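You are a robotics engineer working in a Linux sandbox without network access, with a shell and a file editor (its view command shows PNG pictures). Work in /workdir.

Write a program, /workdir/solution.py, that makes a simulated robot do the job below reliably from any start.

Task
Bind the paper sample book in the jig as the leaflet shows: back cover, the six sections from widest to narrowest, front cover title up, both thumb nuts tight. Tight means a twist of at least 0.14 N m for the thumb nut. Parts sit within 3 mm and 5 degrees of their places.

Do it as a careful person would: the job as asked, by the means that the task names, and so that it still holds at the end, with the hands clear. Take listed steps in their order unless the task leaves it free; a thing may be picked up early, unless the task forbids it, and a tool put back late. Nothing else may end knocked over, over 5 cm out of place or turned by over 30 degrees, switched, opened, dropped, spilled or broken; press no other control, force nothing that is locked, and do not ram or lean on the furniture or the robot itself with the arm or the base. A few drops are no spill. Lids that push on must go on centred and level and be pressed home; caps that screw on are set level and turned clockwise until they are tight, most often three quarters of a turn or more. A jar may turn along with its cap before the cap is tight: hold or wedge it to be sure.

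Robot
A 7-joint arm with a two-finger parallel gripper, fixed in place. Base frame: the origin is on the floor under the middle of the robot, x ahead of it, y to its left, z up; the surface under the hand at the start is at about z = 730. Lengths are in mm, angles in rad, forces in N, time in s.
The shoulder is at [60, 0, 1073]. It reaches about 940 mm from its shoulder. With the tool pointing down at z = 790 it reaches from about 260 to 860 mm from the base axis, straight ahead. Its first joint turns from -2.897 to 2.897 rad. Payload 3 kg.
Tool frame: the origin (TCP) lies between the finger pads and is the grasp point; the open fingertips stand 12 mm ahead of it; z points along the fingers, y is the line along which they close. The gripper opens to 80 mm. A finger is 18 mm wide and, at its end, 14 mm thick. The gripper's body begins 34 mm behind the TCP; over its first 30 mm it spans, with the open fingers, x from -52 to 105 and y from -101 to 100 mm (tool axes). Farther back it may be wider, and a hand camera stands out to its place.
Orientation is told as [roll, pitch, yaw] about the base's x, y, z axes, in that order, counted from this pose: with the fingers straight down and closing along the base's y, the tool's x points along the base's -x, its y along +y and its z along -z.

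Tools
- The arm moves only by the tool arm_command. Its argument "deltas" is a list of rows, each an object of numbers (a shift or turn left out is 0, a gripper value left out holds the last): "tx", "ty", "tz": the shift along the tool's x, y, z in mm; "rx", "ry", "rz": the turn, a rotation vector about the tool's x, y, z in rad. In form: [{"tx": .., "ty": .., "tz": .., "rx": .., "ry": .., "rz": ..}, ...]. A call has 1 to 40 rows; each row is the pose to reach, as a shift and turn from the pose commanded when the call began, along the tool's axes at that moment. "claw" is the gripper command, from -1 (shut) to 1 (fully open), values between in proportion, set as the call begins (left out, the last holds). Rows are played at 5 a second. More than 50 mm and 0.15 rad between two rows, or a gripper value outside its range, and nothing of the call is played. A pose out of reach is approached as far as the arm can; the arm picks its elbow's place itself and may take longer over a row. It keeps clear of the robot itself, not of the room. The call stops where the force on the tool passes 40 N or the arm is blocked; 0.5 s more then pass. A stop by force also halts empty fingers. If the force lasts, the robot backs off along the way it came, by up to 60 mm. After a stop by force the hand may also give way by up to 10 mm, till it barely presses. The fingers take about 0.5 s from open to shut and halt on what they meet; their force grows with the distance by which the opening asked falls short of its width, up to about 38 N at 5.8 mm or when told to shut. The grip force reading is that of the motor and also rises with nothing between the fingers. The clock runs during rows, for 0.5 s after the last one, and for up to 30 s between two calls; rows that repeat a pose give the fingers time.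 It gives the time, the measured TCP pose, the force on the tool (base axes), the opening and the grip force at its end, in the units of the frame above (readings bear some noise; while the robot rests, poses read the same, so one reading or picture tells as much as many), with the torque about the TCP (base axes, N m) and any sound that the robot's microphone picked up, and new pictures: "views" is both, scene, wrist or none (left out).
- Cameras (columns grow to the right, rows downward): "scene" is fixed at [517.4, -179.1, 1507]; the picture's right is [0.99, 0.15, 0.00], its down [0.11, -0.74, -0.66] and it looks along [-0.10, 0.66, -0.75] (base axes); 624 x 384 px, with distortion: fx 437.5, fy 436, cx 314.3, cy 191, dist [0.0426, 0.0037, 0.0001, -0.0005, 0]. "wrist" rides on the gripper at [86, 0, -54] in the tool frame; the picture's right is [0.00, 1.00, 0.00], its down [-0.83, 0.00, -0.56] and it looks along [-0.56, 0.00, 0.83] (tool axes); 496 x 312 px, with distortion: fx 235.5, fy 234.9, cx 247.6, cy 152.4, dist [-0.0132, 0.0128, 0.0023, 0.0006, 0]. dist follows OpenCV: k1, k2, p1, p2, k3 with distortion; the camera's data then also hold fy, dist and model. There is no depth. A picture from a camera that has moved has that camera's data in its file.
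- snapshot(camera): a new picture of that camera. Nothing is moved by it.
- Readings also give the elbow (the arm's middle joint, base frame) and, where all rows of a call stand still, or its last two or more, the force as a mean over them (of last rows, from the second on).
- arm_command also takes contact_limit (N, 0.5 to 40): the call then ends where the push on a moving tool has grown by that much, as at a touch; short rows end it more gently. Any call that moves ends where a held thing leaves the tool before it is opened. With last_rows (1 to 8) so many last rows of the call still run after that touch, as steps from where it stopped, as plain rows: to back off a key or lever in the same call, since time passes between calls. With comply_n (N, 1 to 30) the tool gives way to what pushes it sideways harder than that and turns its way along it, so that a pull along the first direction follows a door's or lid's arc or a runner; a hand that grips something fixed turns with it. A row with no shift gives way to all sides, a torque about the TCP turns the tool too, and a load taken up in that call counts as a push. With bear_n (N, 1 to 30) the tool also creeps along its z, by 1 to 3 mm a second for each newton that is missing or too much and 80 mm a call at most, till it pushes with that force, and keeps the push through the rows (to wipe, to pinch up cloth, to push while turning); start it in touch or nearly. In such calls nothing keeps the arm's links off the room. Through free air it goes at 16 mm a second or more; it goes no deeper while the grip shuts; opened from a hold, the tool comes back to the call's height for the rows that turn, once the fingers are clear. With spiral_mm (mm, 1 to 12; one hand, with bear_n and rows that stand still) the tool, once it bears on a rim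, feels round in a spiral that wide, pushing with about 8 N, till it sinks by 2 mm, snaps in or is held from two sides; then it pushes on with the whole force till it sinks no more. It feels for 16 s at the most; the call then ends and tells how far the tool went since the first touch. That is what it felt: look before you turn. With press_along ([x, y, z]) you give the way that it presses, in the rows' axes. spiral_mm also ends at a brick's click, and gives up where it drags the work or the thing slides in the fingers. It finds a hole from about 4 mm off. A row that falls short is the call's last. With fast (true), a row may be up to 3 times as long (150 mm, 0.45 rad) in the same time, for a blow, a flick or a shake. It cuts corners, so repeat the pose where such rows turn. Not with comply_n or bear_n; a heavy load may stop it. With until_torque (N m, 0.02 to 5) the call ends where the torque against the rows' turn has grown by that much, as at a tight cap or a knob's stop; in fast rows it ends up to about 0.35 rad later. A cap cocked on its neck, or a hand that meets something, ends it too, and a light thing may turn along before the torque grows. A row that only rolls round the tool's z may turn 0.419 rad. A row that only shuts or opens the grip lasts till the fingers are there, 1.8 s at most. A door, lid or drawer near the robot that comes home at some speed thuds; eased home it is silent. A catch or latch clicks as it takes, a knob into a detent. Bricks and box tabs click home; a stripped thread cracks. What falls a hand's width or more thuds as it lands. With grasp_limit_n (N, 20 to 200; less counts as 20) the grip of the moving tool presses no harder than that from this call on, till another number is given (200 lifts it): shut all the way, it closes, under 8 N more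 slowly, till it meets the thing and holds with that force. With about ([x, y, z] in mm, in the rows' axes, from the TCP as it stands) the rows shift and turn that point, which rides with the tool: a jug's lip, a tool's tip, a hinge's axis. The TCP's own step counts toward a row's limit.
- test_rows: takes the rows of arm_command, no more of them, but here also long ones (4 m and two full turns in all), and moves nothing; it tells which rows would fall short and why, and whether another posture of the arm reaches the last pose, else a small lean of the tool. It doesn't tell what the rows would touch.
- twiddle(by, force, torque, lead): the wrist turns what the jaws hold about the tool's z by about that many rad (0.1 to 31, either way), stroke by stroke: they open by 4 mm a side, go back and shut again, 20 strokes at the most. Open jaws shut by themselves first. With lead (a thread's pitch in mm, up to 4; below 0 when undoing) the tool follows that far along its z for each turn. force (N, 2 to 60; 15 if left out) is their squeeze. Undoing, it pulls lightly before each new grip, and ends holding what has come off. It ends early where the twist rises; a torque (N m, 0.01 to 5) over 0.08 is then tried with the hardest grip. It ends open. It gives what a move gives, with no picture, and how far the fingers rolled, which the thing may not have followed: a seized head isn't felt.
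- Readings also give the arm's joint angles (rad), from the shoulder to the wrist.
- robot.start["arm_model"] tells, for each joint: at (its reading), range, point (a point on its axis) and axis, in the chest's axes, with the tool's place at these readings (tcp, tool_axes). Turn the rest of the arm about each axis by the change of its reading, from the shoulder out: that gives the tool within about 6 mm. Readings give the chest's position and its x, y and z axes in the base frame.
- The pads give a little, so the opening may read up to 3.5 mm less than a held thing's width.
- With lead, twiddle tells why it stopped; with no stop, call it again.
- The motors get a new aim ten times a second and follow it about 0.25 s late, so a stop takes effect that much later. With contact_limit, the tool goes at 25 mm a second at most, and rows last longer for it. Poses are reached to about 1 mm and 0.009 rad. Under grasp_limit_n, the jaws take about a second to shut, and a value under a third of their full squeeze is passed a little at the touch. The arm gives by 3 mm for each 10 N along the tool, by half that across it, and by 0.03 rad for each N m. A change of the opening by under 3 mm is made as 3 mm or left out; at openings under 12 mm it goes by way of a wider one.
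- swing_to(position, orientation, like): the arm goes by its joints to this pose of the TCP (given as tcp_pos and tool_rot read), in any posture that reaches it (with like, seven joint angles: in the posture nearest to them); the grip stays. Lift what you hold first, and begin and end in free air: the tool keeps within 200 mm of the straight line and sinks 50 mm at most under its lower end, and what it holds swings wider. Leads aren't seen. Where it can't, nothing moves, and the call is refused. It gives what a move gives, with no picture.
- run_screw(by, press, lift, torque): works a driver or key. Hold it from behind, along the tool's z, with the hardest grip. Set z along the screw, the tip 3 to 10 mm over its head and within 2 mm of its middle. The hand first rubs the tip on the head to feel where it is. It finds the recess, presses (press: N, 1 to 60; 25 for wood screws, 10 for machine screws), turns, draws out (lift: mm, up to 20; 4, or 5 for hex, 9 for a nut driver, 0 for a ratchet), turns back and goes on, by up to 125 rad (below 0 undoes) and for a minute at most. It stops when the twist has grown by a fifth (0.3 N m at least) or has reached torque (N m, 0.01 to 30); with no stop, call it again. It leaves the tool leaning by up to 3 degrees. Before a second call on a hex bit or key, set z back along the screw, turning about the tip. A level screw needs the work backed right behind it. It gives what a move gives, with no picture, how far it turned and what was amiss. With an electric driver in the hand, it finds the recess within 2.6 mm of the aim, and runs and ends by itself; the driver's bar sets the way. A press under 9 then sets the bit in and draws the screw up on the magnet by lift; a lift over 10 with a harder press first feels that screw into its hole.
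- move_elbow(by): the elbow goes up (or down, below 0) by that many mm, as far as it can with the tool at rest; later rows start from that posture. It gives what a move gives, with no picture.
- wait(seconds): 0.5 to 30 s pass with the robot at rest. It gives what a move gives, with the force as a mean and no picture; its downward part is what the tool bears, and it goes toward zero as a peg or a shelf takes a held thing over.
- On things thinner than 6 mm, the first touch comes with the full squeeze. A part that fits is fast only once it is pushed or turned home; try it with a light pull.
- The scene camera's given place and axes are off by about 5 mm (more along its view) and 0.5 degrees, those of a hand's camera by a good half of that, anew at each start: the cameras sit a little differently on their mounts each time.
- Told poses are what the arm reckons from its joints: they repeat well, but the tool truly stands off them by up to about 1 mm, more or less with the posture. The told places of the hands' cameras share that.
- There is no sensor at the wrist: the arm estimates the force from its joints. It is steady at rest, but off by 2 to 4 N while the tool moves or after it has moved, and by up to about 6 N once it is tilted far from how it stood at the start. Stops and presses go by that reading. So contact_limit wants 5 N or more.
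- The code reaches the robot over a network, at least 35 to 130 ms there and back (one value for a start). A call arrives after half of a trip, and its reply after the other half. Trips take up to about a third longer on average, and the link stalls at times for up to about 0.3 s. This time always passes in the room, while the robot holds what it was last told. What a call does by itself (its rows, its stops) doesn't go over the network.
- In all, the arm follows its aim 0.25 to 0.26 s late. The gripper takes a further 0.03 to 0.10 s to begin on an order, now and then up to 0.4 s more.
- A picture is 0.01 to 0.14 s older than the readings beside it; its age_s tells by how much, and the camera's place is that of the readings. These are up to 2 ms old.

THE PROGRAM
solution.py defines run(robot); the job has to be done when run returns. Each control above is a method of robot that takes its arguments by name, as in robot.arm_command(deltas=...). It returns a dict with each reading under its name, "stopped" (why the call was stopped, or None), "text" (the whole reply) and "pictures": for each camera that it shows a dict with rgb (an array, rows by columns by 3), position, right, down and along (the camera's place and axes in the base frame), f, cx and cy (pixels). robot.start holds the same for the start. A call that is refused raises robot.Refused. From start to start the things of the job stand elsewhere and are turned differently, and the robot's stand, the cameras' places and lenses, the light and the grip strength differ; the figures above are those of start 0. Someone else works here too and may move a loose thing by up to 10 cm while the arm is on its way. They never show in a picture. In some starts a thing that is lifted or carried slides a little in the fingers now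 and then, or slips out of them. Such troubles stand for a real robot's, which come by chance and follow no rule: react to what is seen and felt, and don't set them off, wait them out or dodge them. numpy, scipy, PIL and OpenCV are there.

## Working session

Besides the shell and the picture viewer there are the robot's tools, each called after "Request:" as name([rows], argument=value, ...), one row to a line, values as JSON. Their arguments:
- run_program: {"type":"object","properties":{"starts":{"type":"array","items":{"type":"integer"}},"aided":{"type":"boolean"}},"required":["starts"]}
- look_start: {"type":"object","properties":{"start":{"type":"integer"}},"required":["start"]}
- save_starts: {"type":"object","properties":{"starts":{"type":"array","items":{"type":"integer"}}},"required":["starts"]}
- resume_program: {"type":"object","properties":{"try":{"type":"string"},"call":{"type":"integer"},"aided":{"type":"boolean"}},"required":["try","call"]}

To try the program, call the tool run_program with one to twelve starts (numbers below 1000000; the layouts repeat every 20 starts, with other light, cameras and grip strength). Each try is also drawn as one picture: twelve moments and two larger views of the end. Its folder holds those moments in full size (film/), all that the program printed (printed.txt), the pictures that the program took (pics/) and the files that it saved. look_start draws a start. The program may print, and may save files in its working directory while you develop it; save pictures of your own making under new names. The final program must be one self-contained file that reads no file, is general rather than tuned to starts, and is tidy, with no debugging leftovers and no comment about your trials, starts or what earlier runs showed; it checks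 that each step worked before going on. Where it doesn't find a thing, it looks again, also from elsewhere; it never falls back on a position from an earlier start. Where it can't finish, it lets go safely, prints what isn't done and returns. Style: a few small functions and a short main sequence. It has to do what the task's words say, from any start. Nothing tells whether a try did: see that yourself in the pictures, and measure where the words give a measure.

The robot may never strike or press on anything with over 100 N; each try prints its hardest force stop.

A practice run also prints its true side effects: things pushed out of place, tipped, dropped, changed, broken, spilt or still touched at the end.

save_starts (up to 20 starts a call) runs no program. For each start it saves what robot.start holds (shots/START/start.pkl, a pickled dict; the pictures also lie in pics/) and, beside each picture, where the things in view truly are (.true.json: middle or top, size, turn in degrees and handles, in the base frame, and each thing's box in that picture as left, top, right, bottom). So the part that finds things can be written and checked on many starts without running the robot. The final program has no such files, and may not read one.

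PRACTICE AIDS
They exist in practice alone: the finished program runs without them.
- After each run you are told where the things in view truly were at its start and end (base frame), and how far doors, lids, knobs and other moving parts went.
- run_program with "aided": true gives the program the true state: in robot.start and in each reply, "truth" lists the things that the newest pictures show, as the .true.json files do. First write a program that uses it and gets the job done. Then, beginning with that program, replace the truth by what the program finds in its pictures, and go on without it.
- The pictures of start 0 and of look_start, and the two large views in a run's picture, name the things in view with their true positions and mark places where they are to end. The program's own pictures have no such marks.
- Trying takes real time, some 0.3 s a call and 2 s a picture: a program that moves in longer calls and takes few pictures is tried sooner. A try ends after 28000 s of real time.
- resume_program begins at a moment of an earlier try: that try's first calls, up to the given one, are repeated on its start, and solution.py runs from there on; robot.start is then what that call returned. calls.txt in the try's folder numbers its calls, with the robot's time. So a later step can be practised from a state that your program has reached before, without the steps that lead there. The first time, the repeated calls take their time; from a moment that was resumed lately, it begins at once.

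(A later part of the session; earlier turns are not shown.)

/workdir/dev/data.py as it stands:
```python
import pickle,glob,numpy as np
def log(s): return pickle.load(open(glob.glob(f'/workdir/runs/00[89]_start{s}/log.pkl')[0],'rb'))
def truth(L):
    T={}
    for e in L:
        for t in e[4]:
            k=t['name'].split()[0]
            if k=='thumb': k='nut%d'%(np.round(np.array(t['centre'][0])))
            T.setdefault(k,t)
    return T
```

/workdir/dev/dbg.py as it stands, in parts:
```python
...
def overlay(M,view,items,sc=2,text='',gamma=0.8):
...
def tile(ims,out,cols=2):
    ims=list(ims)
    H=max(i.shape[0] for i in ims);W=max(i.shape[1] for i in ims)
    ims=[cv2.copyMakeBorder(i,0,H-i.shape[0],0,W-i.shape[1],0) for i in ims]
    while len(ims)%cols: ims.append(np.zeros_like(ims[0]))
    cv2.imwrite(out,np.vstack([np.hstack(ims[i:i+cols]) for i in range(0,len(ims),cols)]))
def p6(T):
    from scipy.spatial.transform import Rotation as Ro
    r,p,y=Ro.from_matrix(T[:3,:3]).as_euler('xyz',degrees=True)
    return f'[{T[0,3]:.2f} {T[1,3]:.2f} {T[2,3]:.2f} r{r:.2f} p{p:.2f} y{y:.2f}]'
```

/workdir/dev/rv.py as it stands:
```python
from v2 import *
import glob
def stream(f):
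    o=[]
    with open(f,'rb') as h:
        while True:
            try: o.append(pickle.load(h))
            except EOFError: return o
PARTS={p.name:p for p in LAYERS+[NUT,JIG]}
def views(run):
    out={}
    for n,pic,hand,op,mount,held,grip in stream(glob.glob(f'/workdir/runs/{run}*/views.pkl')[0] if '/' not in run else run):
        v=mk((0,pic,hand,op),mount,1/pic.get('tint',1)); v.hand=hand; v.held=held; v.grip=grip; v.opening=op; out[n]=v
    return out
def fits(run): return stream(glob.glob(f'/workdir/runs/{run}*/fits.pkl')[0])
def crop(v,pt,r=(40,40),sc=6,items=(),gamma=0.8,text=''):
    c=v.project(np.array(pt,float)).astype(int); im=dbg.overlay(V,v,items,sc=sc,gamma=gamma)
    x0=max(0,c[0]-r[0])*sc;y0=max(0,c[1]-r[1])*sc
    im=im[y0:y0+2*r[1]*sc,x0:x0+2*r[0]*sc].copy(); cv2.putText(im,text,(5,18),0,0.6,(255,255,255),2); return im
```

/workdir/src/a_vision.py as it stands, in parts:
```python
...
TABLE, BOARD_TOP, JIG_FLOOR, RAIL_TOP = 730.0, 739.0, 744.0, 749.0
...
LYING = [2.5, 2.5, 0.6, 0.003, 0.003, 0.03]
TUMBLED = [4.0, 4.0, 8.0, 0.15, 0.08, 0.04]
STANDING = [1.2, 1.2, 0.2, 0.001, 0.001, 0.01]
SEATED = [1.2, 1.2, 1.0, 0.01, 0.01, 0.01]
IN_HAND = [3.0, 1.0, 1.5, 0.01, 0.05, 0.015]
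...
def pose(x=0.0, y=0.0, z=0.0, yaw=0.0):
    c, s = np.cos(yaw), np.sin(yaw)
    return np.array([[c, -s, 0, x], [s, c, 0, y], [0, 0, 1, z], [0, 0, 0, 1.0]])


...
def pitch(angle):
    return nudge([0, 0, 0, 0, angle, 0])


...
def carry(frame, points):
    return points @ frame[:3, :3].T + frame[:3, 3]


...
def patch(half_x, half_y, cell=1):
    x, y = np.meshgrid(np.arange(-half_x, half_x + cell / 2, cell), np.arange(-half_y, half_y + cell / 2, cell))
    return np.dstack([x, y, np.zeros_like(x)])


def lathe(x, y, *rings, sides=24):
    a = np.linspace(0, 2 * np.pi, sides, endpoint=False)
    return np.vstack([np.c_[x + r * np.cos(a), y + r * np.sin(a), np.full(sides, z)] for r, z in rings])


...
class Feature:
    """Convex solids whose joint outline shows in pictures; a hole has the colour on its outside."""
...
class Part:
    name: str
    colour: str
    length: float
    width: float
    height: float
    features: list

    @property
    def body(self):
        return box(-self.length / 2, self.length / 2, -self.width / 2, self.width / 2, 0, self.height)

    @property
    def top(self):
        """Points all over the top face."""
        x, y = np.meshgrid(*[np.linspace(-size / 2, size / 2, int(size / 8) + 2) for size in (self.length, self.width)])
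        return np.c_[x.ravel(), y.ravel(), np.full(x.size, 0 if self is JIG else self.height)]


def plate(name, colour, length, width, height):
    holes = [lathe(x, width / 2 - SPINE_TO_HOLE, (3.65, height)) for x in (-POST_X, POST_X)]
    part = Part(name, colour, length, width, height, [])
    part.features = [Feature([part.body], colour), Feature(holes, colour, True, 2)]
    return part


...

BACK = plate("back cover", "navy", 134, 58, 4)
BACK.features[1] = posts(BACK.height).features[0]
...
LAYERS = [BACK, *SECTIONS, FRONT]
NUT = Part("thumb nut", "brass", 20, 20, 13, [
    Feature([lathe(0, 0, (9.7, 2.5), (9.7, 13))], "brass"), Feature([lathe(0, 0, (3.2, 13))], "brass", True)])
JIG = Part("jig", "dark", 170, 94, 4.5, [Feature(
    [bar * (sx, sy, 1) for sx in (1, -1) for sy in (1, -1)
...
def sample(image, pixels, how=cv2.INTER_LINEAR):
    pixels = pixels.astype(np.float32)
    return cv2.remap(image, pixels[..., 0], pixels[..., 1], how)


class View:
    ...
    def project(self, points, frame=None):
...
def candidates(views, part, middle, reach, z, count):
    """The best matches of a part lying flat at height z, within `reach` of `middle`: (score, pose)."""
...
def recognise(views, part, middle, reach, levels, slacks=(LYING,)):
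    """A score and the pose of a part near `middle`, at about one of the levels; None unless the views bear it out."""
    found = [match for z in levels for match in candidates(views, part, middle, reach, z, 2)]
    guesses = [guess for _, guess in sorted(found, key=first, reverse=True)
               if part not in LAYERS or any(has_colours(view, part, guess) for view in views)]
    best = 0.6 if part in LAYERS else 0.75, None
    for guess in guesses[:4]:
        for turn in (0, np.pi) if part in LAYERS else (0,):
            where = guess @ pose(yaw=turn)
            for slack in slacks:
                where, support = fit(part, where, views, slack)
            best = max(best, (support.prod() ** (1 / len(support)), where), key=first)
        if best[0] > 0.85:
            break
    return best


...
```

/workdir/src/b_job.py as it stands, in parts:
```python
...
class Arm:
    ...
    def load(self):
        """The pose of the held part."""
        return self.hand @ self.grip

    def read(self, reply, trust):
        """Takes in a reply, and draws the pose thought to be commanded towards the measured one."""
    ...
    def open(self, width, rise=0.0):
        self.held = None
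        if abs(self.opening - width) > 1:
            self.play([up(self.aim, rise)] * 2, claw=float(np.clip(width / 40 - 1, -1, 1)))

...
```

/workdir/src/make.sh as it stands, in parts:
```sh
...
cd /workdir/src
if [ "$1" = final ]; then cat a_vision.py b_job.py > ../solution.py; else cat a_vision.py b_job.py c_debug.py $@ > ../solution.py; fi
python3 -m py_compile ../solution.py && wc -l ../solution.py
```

View /workdir/runs/014_start25/film.png

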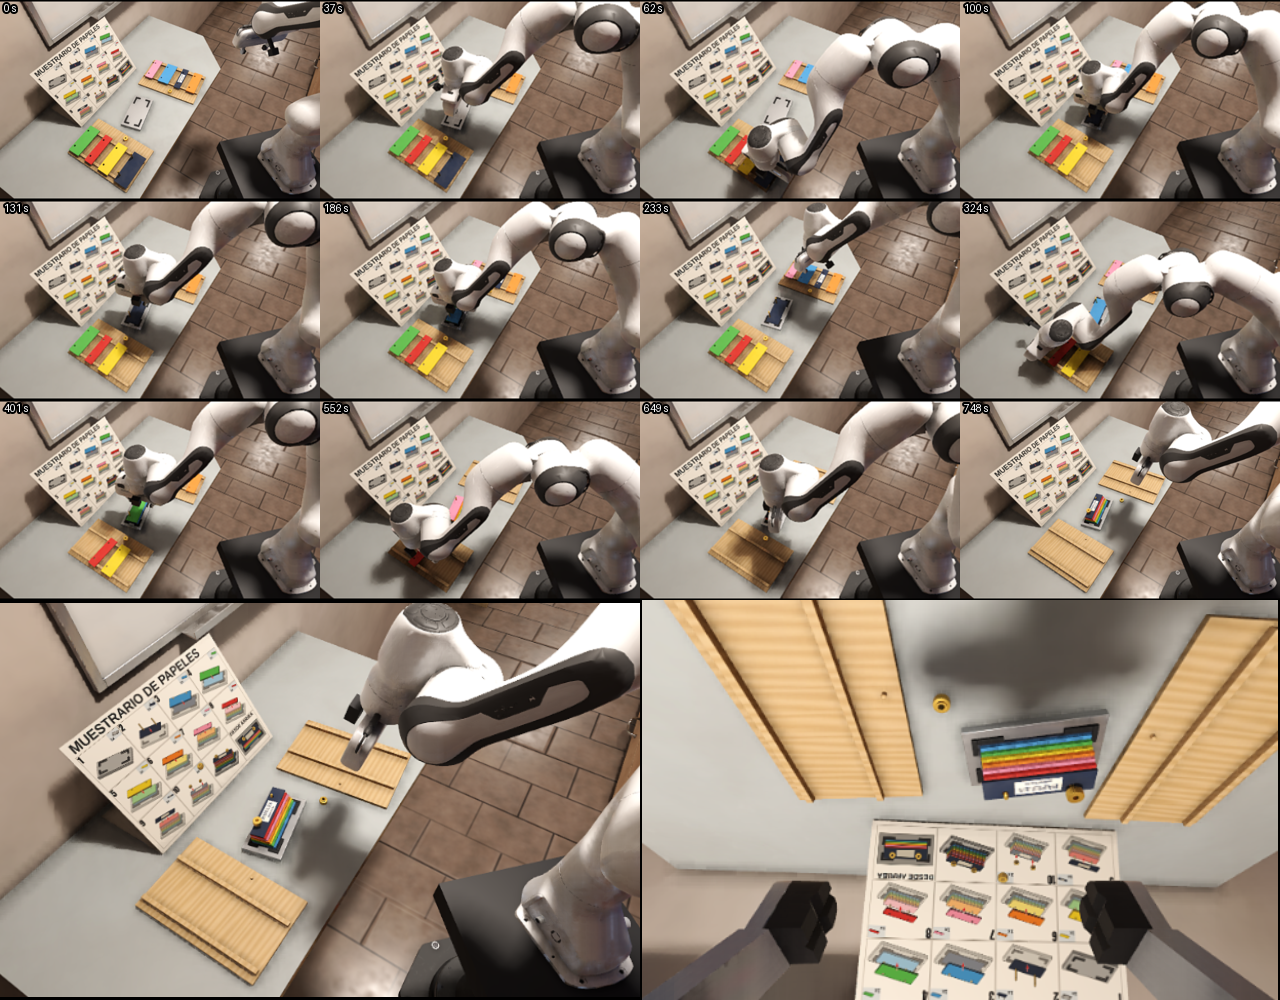

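```bash
cd /workdir/runs; sed -n '470,540p' 014_start25/trace.txt | grep -v "joints" | sed 's/arm_command stopped in row/row/; s/: the force on the tool changed by as much as was asked; the commanded pose now lies on the[a-z ]*//' | cut -c1-150; grep -c TRUE 014_start25/trace.txt; grep TRUE 014_start25/trace.txt | tail -3
```

```text
[456 618s 32.4m] choose_grasp thumb nut
[456 618s 32.4m]   -> choose_grasp thumb nut [0.  5.5 0. ]
[456 618s 32.4m] pick thumb nut
[460 623s 32.6m]   fit thumb nut [469.80 351.45 739.09 r0.00 p0.00 y-49.46] d [-0.72 -0.09 -0.01  0.    0.   -0.  ] [0.93 1.  ]
[462 626s 32.8m]   -> lower 14 2 left -0.0 z 754.5
[463 628s 32.8m]   -> close_on thumb nut 19.2 [-0.04 0.00 -15.31 r0.17 p0.00 y-135.06]
[465 630s 33.0m] DROP thumb nut left 189 [452.52 387.06 814.19 r-0.04 p0.21 y-46.48]
[467 632s 33.1m] let_go
[473 638s 33.3m]   fit jig [391.17 527.62 743.78 r0.01 p0.00 y-31.69] d [ 0.23 -0.13 -0.22  0.01  0.   -0.06] [0.99]
[473 638s 33.3m]   fit thumb nut [367.42 565.93 792.93 r-0.00 p0.00 y-31.79] d [-0.07  0.07  2.93 -0.    0.   -0.  ] [0.18 0.12]
[473 638s 33.3m] take thumb nut
[473 638s 33.3m] find thumb nut
[477 642s 33.5m]   recognise thumb nut  0.75 False
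[477 642s 33.6m]   recognise thumb nut tumbled 0.75 False
[481 646s 33.7m]   recognise thumb nut  0.75 False
[481 646s 33.7m]   recognise thumb nut tumbled 0.75 False
[485 650s 33.9m]   recognise thumb nut  1.00 [266.33 599.92 739.17 r-0.00 p-0.00 y0.00]
[485 650s 33.9m] choose_grasp thumb nut
[485 650s 33.9m]   -> choose_grasp thumb nut [0.  5.5 0. ]
[485 650s 33.9m] pick thumb nut
[489 655s 34.1m]   fit thumb nut [266.40 600.15 739.17 r-0.00 p0.00 y-18.98] d [-0.    0.24 -0.01 -0.    0.    0.  ] [0.79 1.  ]
[491 658s 34.3m]   -> lower 14 2 left 0.9 z 754.7
[492 660s 34.3m]   -> close_on thumb nut 19.2 [-0.17 0.00 -15.43 r-0.20 p-0.20 y-134.95]
[494 663s 34.6m] align posts
[495 663s 34.6m]   fit thumb nut [367.54 565.39 812.44 r0.05 p-0.39 y-31.53] d [ 0.54 -0.6  -0.03  0.01 -0.11  0.  ] [0.57 1.  ]
[495 663s 34.6m]   fit posts [367.02 565.48 743.99 r0.00 p-0.00 y-31.80] d [-0.18 -0.53 -0.01  0.   -0.   -0.  ] [1.]
[499 667s 34.8m]   fit thumb nut [367.25 565.20 799.32 r0.13 p-0.32 y-31.93] d [ 0.15 -0.08 -0.01 -0.01 -0.25  0.  ] [0.54 1.  ]
[499 667s 34.8m]   fit posts [367.18 565.44 744.00 r-0.00 p0.00 y-31.80] d [ 0.16  0.06  0.   -0.    0.   -0.  ] [0.67]
[499 667s 34.8m]   -> align posts grip [-1.13 -0.00 -15.47 r-0.20 p-0.56 y-134.94]
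[500 672s 35.6m] STOP row 20[367.1, 566.2, 809.4] [-0.5, 1.2, 0.3] 19.2
[501 674s 36.0m] STOP row 7[367.1, 566.1, 809.4] [-0.6, 1.3, 0.3] 19.2
[501 674s 36.0m]   -> lower 9.5 0.5 left 4.1 z 809.4
[502 691s 38.5m] EXTRA twiddle {'fingers rolled': 4.503, 'strokes': 3}
[502 691s 38.5m] TEXT tcp_pos: [366.7, 566.3, 808.9] | tool_rot: [0.01, -0.004, 0.429] | force: [-0.4, 1.8, 0.5] | gripper_width: 31.2 | grip_force: 0
[508 698s 38.9m]   fit jig [390.96 527.77 743.98 r-0.00 p-0.01 y-31.69] d [-0.26  0.02 -0.02 -0.   -0.01 -0.  ] [0.99]
[508 698s 38.9m]   fit thumb nut [367.22 566.03 793.21 r-0.00 p-0.00 y-31.80] d [-0.03  0.03  3.21 -0.   -0.   -0.  ] [0.67 1.  ]
[508 698s 38.9m] fasten 40.0
[508 698s 38.9m] take thumb nut
[508 698s 38.9m] find thumb nut
[512 704s 39.1m]   recognise thumb nut  0.75 False
[512 704s 39.1m]   recognise thumb nut tumbled 0.75 False
[516 708s 39.3m]   recognise thumb nut  0.75 False
[516 708s 39.3m]   recognise thumb nut tumbled 0.75 False
[516 708s 39.3m] overview 0.0
[518 711s 39.4m]   -> overview 0.0 [523.11 634.50 730.00 r0.00 p0.00 y-43.55]
[522 716s 39.6m]   recognise thumb nut  0.75 False
[522 716s 39.6m]   recognise thumb nut tumbled 0.75 False
[526 719s 39.8m]   recognise thumb nut  0.75 False
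[526 719s 39.8m]   recognise thumb nut tumbled 0.75 False
[530 724s 40.0m]   recognise thumb nut  0.75 False
[530 724s 40.0m]   recognise thumb nut tumbled 0.75 False
[530 724s 40.0m] overview 0.3 -0.3
[534 729s 40.2m]   -> overview 0.3 -0.3 [523.11 634.50 730.00 r0.00 p0.00 y-43.55]
[538 733s 40.4m]   recognise thumb nut  0.75 False
[538 733s 40.4m]   recognise thumb nut tumbled 0.75 False
[538 733s 40.4m] overview -0.7 0.7
[542 741s 40.7m]   -> overview -0.7 0.7 [523.11 634.50 730.00 r0.00 p0.00 y-43.55]
[542 741s 40.7m] overview 0.1 -0.1
[546 746s 41.0m]   -> overview 0.1 -0.1 [520.41 634.47 730.00 r0.00 p0.00 y-45.27]
[546 746s 41.0m] let_go
48
[437 596s 30.6m]     TRUE front cover (399.0, 539.0, 814.0) -32.0 0
[442 600s 30.9m]     TRUE front cover (399.0, 539.0, 802.0) -31.0 0
[445 606s 31.8m]     TRUE front cover (398.0, 539.0, 787.0) -31.0 0
```

```bash
cd /workdir/dev; cat v2.py | head -30; cat > n1.py <<'E'
from rv import *
ims=[]
for run,pt,rng in (('014_start33',(430,518,740),(493,575)),('014_start35',(312,592,740),(512,610)),('014_start25',None,(468,547))):
    vs=views(run); k=0
    if pt is None:
        v=vs[max(vs)]
        sc=[(V.candidates([v],NUT,pose(440,420),120,730,2)) for v in [vs[n] for n in vs if 474<n<482]]
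        print([[ (round(a,2),p6(b)) for a,b in s] for s in sc]); pt=tuple(sc[0][0][1][:2,3])+(737,)
    L=[(norm(v.frame[:3,3]-pt),n) for n,v in vs.items() if rng[0]<n<rng[1] and 20<v.project(np.array(pt,float))[0]<476 and 20<v.project(np.array(pt,float))[1]<290 and v.held is None]
    print(run,[(n,round(d)) for d,n in L])
    for d,n in sorted(L)[:6]: ims.append(crop(vs[n],pt,(22,22),5,text=f'{run[-2:]} {n} {d:.0f}'))
dbg.tile(ims,'/workdir/v/n1.png',6)
E
python3 n1.py
```

```text
import sys; sys.path.insert(0,'/workdir/src')
from a_vision import *
import a_vision as V
from data import log,truth
import dbg,pickle,time
from dbg import p6
np.set_printoptions(precision=2,suppress=True,linewidth=200)
GAIN=pickle.load(open('/workdir/dev/gains.pkl','rb'))
def mk(e,mount=np.eye(4),gain=1):
    w=e[3]/2
    fingers=[carry(e[2],np.vstack([box(-10,10,w-1.5,w+15,-13,12),box(-12,12,w+6,w+27,30,36)])*(1,k,1)) for k in (1,-1)]
    return View({**e[1],'rgb':e[1]['rgb']*gain},mount,fingers)
014_start33 [(498, 196), (500, 214), (502, 250), (504, 241), (506, 311), (508, 341), (510, 305), (534, 196), (536, 214), (538, 310), (540, 341), (542, 305), (546, 413), (548, 225), (550, 215), (552, 337), (556, 452), (558, 421), (560, 263), (562, 263), (568, 426), (570, 410), (572, 294), (574, 313)]
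014_start35 [(517, 209), (519, 226), (521, 242), (523, 251), (525, 256), (527, 233), (529, 298), (535, 299), (551, 209), (554, 227), (556, 233), (558, 256), (560, 296), (564, 402), (566, 239), (568, 226), (570, 235), (572, 276), (574, 285), (576, 270), (578, 407), (580, 451), (590, 390), (592, 348), (594, 398), (596, 421), (598, 243), (600, 226), (602, 233), (604, 275), (606, 275), (608, 244)]
[[(np.float32(0.63), '[445.00 498.50 730.00 r0.00 p0.00 y0.00]'), (np.float32(0.5), '[427.00 509.00 730.00 r0.00 p0.00 y0.00]')], [(np.float32(0.67), '[431.50 399.50 730.00 r0.00 p0.00 y0.00]'), (np.float32(0.63), '[439.00 503.00 730.00 r0.00 p0.00 y0.00]')], [(np.float32(0.9), '[428.50 398.00 730.00 r0.00 p0.00 y0.00]'), (np.float32(0.71), '[442.00 510.50 730.00 r0.00 p0.00 y0.00]')], [(np.float32(0.9), '[431.50 395.00 730.00 r0.00 p0.00 y0.00]'), (np.float32(0.67), '[431.50 521.00 730.00 r0.00 p0.00 y0.00]')]]
014_start25 [(475, 278), (477, 280), (479, 312), (481, 343), (483, 282), (510, 312), (512, 343), (514, 282), (518, 405), (520, 222), (522, 257), (524, 254), (526, 252), (528, 257), (530, 292), (532, 445), (534, 413), (536, 322), (538, 307), (544, 419), (546, 404)]
```

```bash
cd /workdir/dev; sed -i "s/pt=tuple(sc\[0\]\[0\]\[1\]\[:2,3\])+(737,)/pt=(430,397,737)/" n1.py; python3 n1.py | tail -1
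```

```text
014_start25 [(475, 242), (477, 226), (479, 249), (481, 267), (510, 249), (512, 268), (518, 361), (524, 231), (526, 211), (528, 234), (532, 412), (534, 354), (536, 253), (538, 253), (540, 415), (544, 382), (546, 352)]
```

View /workdir/v/n1.png

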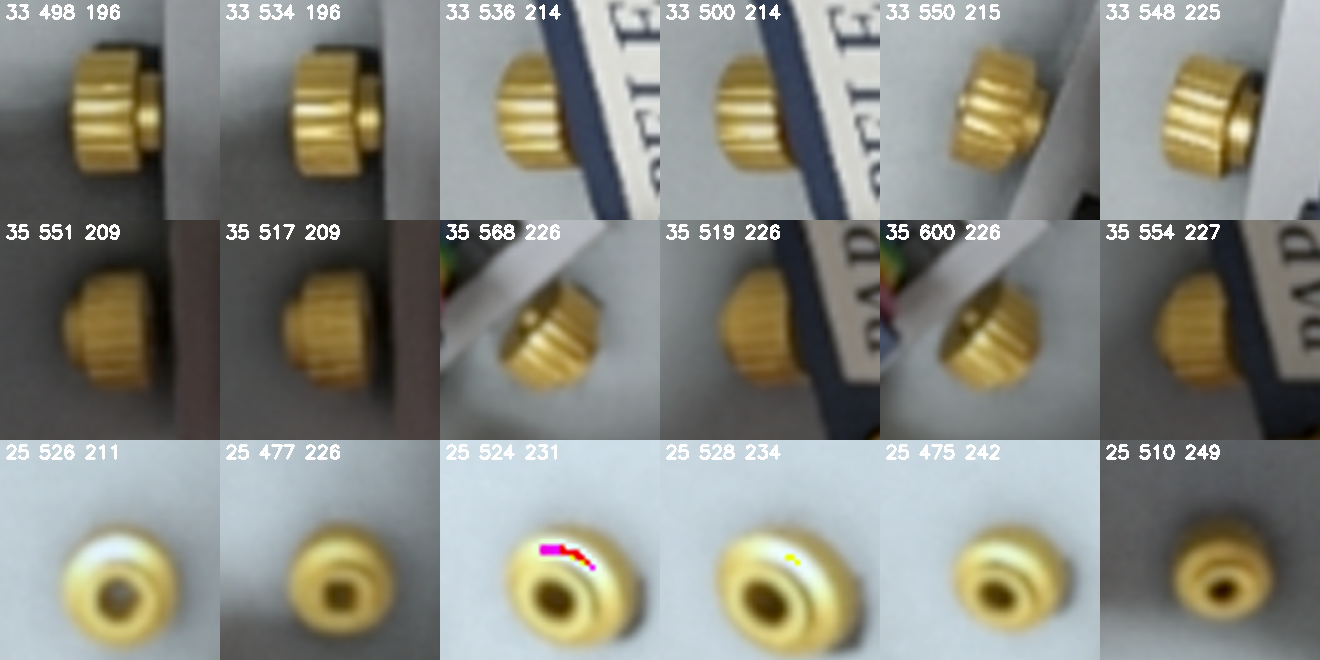

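```bash
cd /workdir; python3 - <<'E'
import pickle
s=pickle.load(open('shots/0/start.pkl','rb'))
m=s['arm_model']
print({k:v for k,v in m.items() if k!='joints'} if isinstance(m,dict) else type(m))
for j in m.get('joints',[]): print(j)
E
cd /workdir/dev; cat > n2.py <<'E'
from rv import *
vs=views('014_start25'); v=vs[514] ; v2=vs[477]
ims=[dbg.overlay(V,v2,[],sc=2), crop(v2,(470,352,739),(40,40),7)]
dbg.tile(ims,'/workdir/v/n2.png',2)
# rails: brightness across the front cover's old place
rest=pose(531.9,274.4,749,np.radians(-38.2))
for n in (479,481,510):
    v=vs[n]; im=sample(v.rgb,v.project(carry(rest,patch(130,170,0.5))))
    cv2.imwrite(f'/workdir/v/n2_{n}.png',im[::-1,:,::-1])
ims=[cv2.imread(f'/workdir/v/n2_{n}.png') for n in (479,481)]
a=cv2.imread('/workdir/v/n2.png'); dbg.tile(ims+[crop(v2,(470,352,739),(30,30),8)],'/workdir/v/n2.png',3)
E
python3 n2.py
```

```text
{'at': [1.18298, -0.10437, 0.02321, 2.21622, 0.00262, 1.02992, 1.20498], 'range': [[-2.86234, 2.86234], [-1.72788, 1.72788], [-2.86234, 2.86234], [0.10472, 3.03687], [-2.86234, 2.86234], [-0.57596, 3.12414], [-3.64774, 2.07694]], 'point': [[60.0, 0.0, 0.0], [60.0, 0.0, 0.0], [47.6, -30.5, 314.3], [76.8, 46.2, 322.9], [209.6, 393.3, 195.8], [209.6, 393.3, 195.8], [241.1, 475.4, 88.7]], 'axis': [[0.0, 0.0, 1.0], [-0.9257, 0.3782, 0.0], [-0.0394, -0.0964, 0.9946], [-0.9342, 0.3567, -0.0024], [0.3069, 0.8003, -0.5151], [-0.9338, 0.3579, -0.0002], [0.0001, -0.0004, -1.0]], 'slides': [False, False, False, False, False, False, False], 'tcp': [241.1, 475.4, -11.3], 'tool_axes': [[-1.0, 0.0002, -0.0001], [0.0002, 1.0, -0.0004], [0.0001, -0.0004, -1.0]]}[ WARN:0@1.227] global loadsave.cpp:1063 imwrite_ Unsupported depth image for selected encoder is fallbacked to CV_8U.
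```

View /workdir/v/n2.png

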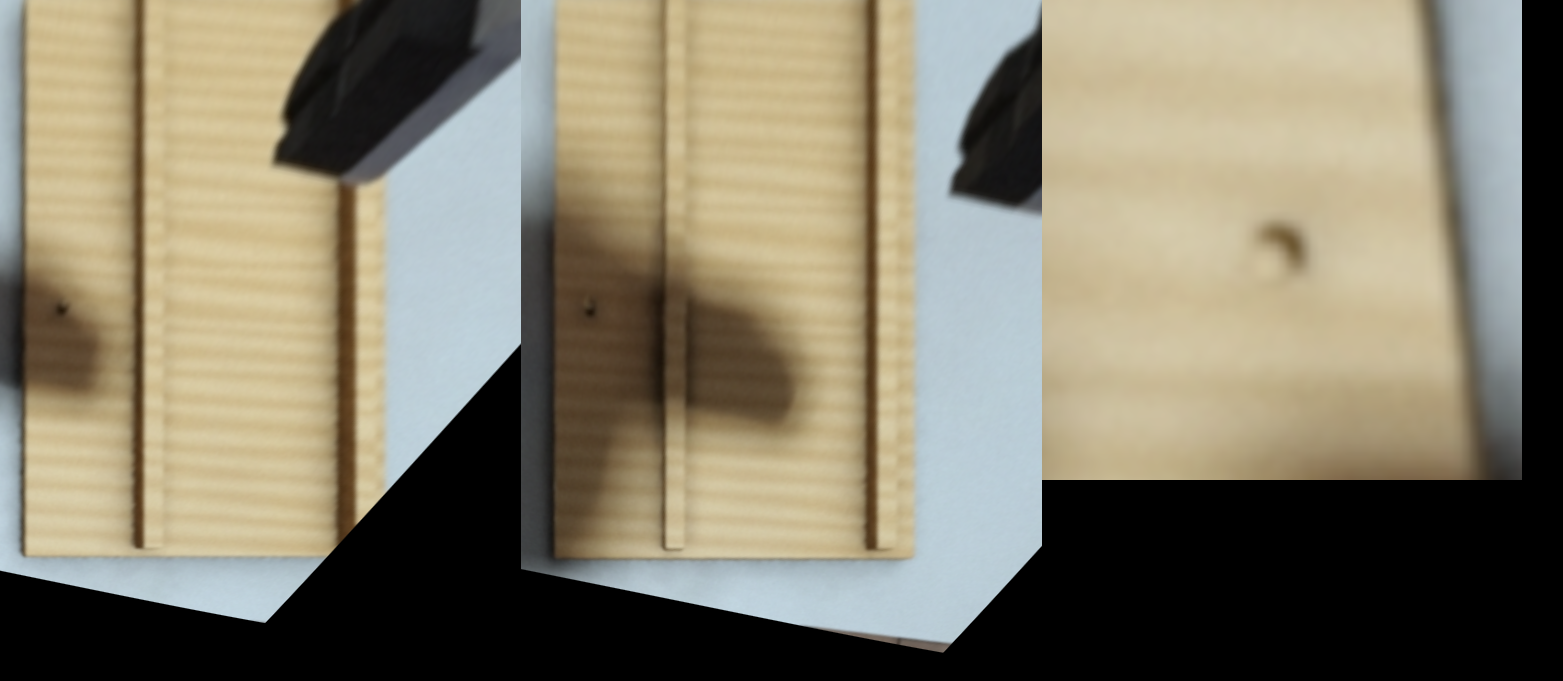

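```bash
cd /workdir/src; cp a_vision.py old/a_014.py; cp b_job.py old/b_014.py; python3 - <<'E'
a=open('a_vision.py').read()
def rep(s,old,new,n=1):
    assert s.count(old)==n,(old,s.count(old)); return s.replace(old,new)
a=rep(a,'''TUMBLED = [4.0, 4.0, 8.0, 0.15, 0.08, 0.04]
''','''TUMBLED = [4.0, 4.0, 8.0, 0.15, 0.08, 0.04]
ROLLED = [4.0, 4.0, 8.0, 0.001, 0.08, 0.25]
''')
a=rep(a,'''NUT = Part("thumb nut", "brass", 20, 20, 13, [
    Feature([lathe(0, 0, (9.7, 2.5), (9.7, 13))], "brass"), Feature([lathe(0, 0, (3.2, 13))], "brass", True)])
''','''BORE = Feature([lathe(0, 0, (3.2, 13))], "brass", True)
NUT = Part("thumb nut", "brass", 20, 20, 13, [Feature([lathe(0, 0, (9.7, 2.5), (9.7, 13))], "brass"), BORE])
NUT_OVER = fallen_nut(pose(z=13) @ pitch(np.pi), 20, 13, BORE)
NUT_ON_SIDE = fallen_nut(pose(8.2, 0, 9.7) @ pitch(-np.pi / 2), 13, 20)
NUTS = [NUT, NUT_OVER, NUT_ON_SIDE]
''')
a=rep(a,'''BACK = plate("back''','''def fallen_nut(posture, length, height, *marks):
    solids = [carry(posture, lathe(0, 0, (r, z0), (r, z1))) for r, z0, z1 in ((9.7, 3.5, 13), (6, 0, 3.5))]
    return Part("thumb nut", "brass", length, 20, height, [Feature(solids, "brass"), *marks], posture[:3, 2])


BACK = plate("back''')
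a=rep(a,'''    features: list

''','''    features: list
    upward: tuple = (0, 0, 1)  # where its proper top side faces

''')
a=rep(a,'''    found = [match for z in levels for match in candidates(views, part, middle, reach, z, 2)]
''','''    found = [match for z in levels for match in candidates(views, NUT if part in NUTS else part, middle, reach, z, 2)]
''')
a=rep(a,'''        for turn in (0, np.pi) if part in LAYERS else (0,):
            where = guess @ pose(yaw=turn)
''','''        for turn in np.arange(0, 2, 1 if part in LAYERS else 0.25 if part is NUT_ON_SIDE else 2) * np.pi:
            where = guess @ pose(yaw=turn)
''')
open('a_vision.py','w').write(a)
E
cd /workdir/dev; cat > n3.py <<'E'
from rv import *
import sys
LV=TABLE+np.arange(0,70,12)
def test(run,pairs,pt):
    vs=views(run); ims=[]
    for pr in pairs:
        W=[vs[n] for n in pr]; out=[]
        for shape,sl in ((NUT,(LYING,)),(NUT,(TUMBLED,)*2),(NUT_OVER,(ROLLED,)*2),(NUT_ON_SIDE,(ROLLED,)*2)):
            t=time.time()
            sc,w=recognise(W,shape,pose(*pt),30,[BOARD_TOP,TABLE] if len(sl)==1 else LV,sl)
            out.append(f'{sc:.2f} {w is not None and p6(w)} {time.time()-t:.1f}s')
            if w is not None: ims.append(crop(W[0],pt,(22,22),5,[(shape,w)],text=f'{pr[0]} {NUTS.index(shape)} {sc:.2f}'))
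        print(run,pr,*out,sep='\n    ')
    return ims
ims=test('014_start33',[(498,500),(502,504),(548,550),(560,562)],(430,518,740))
ims+=test('014_start35',[(517,519),(521,523),(525,527),(566,568),(598,600)],(312,592,740))
ims+=test('014_start25',[(475,477),(479,481),(524,526),(536,538)],(430,397,737))
ims+=test('014_start25',[(483,485)],(266,600,745))
dbg.tile(ims,'/workdir/v/n3.png',7)
E
python3 n3.py
```

```text
014_start33
    (498, 500)
    0.75 False 0.2s
    0.75 False 0.7s
    0.75 False 0.8s
    0.80 [432.00 516.82 728.97 r-0.16 p3.04 y127.40] 4.9s
014_start33
    (502, 504)
    0.75 False 0.2s
    0.75 False 0.6s
    0.75 False 0.8s
    0.92 [431.64 518.78 727.80 r0.03 p-1.82 y132.90] 1.2s
014_start33
    (548, 550)
    0.75 False 0.2s
    0.97 [417.68 553.15 793.29 r0.84 p-0.70 y-0.04] 0.5s
    0.75 False 0.8s
    0.82 [430.90 517.37 729.79 r0.01 p-0.25 y130.02] 4.8s
014_start33
    (560, 562)
    0.75 False 0.2s
    0.99 [416.87 552.97 793.67 r-0.30 p0.45 y-0.08] 0.5s
    0.75 False 0.8s
    0.86 [430.27 516.66 730.87 r-0.20 p0.90 y128.11] 2.4s
014_start35
    (517, 519)
    0.75 False 0.2s
    0.75 False 0.7s
    0.75 False 0.8s
    0.75 False 4.5s
014_start35
    (521, 523)
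    0.75 False 0.2s
    0.75 False 0.6s
    0.75 False 0.8s
    0.79 [313.87 591.19 729.63 r-0.29 p1.66 y113.38] 4.3s
014_start35
    (525, 527)
    0.75 False 0.2s
    0.75 False 0.5s
    0.75 False 0.6s
    0.86 [314.24 591.51 728.22 r0.07 p0.06 y113.47] 1.2s
014_start35
    (566, 568)
    0.75 False 0.3s
    0.75 False 0.6s
    0.75 False 0.8s
    0.75 False 4.7s
014_start35
    (598, 600)
    0.75 False 0.4s
    0.75 False 0.7s
    0.75 False 0.8s
    0.75 False 4.6s
014_start25
    (475, 477)
    0.75 False 0.1s
    0.88 [431.23 400.69 728.97 r-6.76 p8.52 y-0.53] 0.1s
    0.84 [433.09 402.09 729.96 r-0.01 p-0.64 y3.05] 0.7s
    0.75 False 4.5s
014_start25
    (479, 481)
    0.75 False 0.2s
    0.75 False 0.6s
    0.75 False 0.8s
    0.75 False 4.8s
014_start25
    (524, 526)
    0.75 False 0.2s
    0.75 False 0.5s
    0.86 [433.32 402.16 729.76 r-0.01 p-0.86 y0.08] 0.2s
    0.75 False 3.6s
014_start25
    (536, 538)
    0.75 False 0.2s
    0.75 False 0.6s
    0.75 False 0.9s
    0.76 [431.43 400.49 726.93 r-0.07 p-5.55 y-134.83] 4.4s
014_start25
    (483, 485)
    1.00 [266.33 599.93 739.16 r-0.00 p-0.00 y0.00] 0.1s
    1.00 [266.43 600.15 739.13 r0.95 p-0.50 y0.00] 0.2s
    0.75 False 0.8s
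    0.87 [265.74 597.82 738.75 r0.68 p-5.43 y-105.03] 1.2s
```

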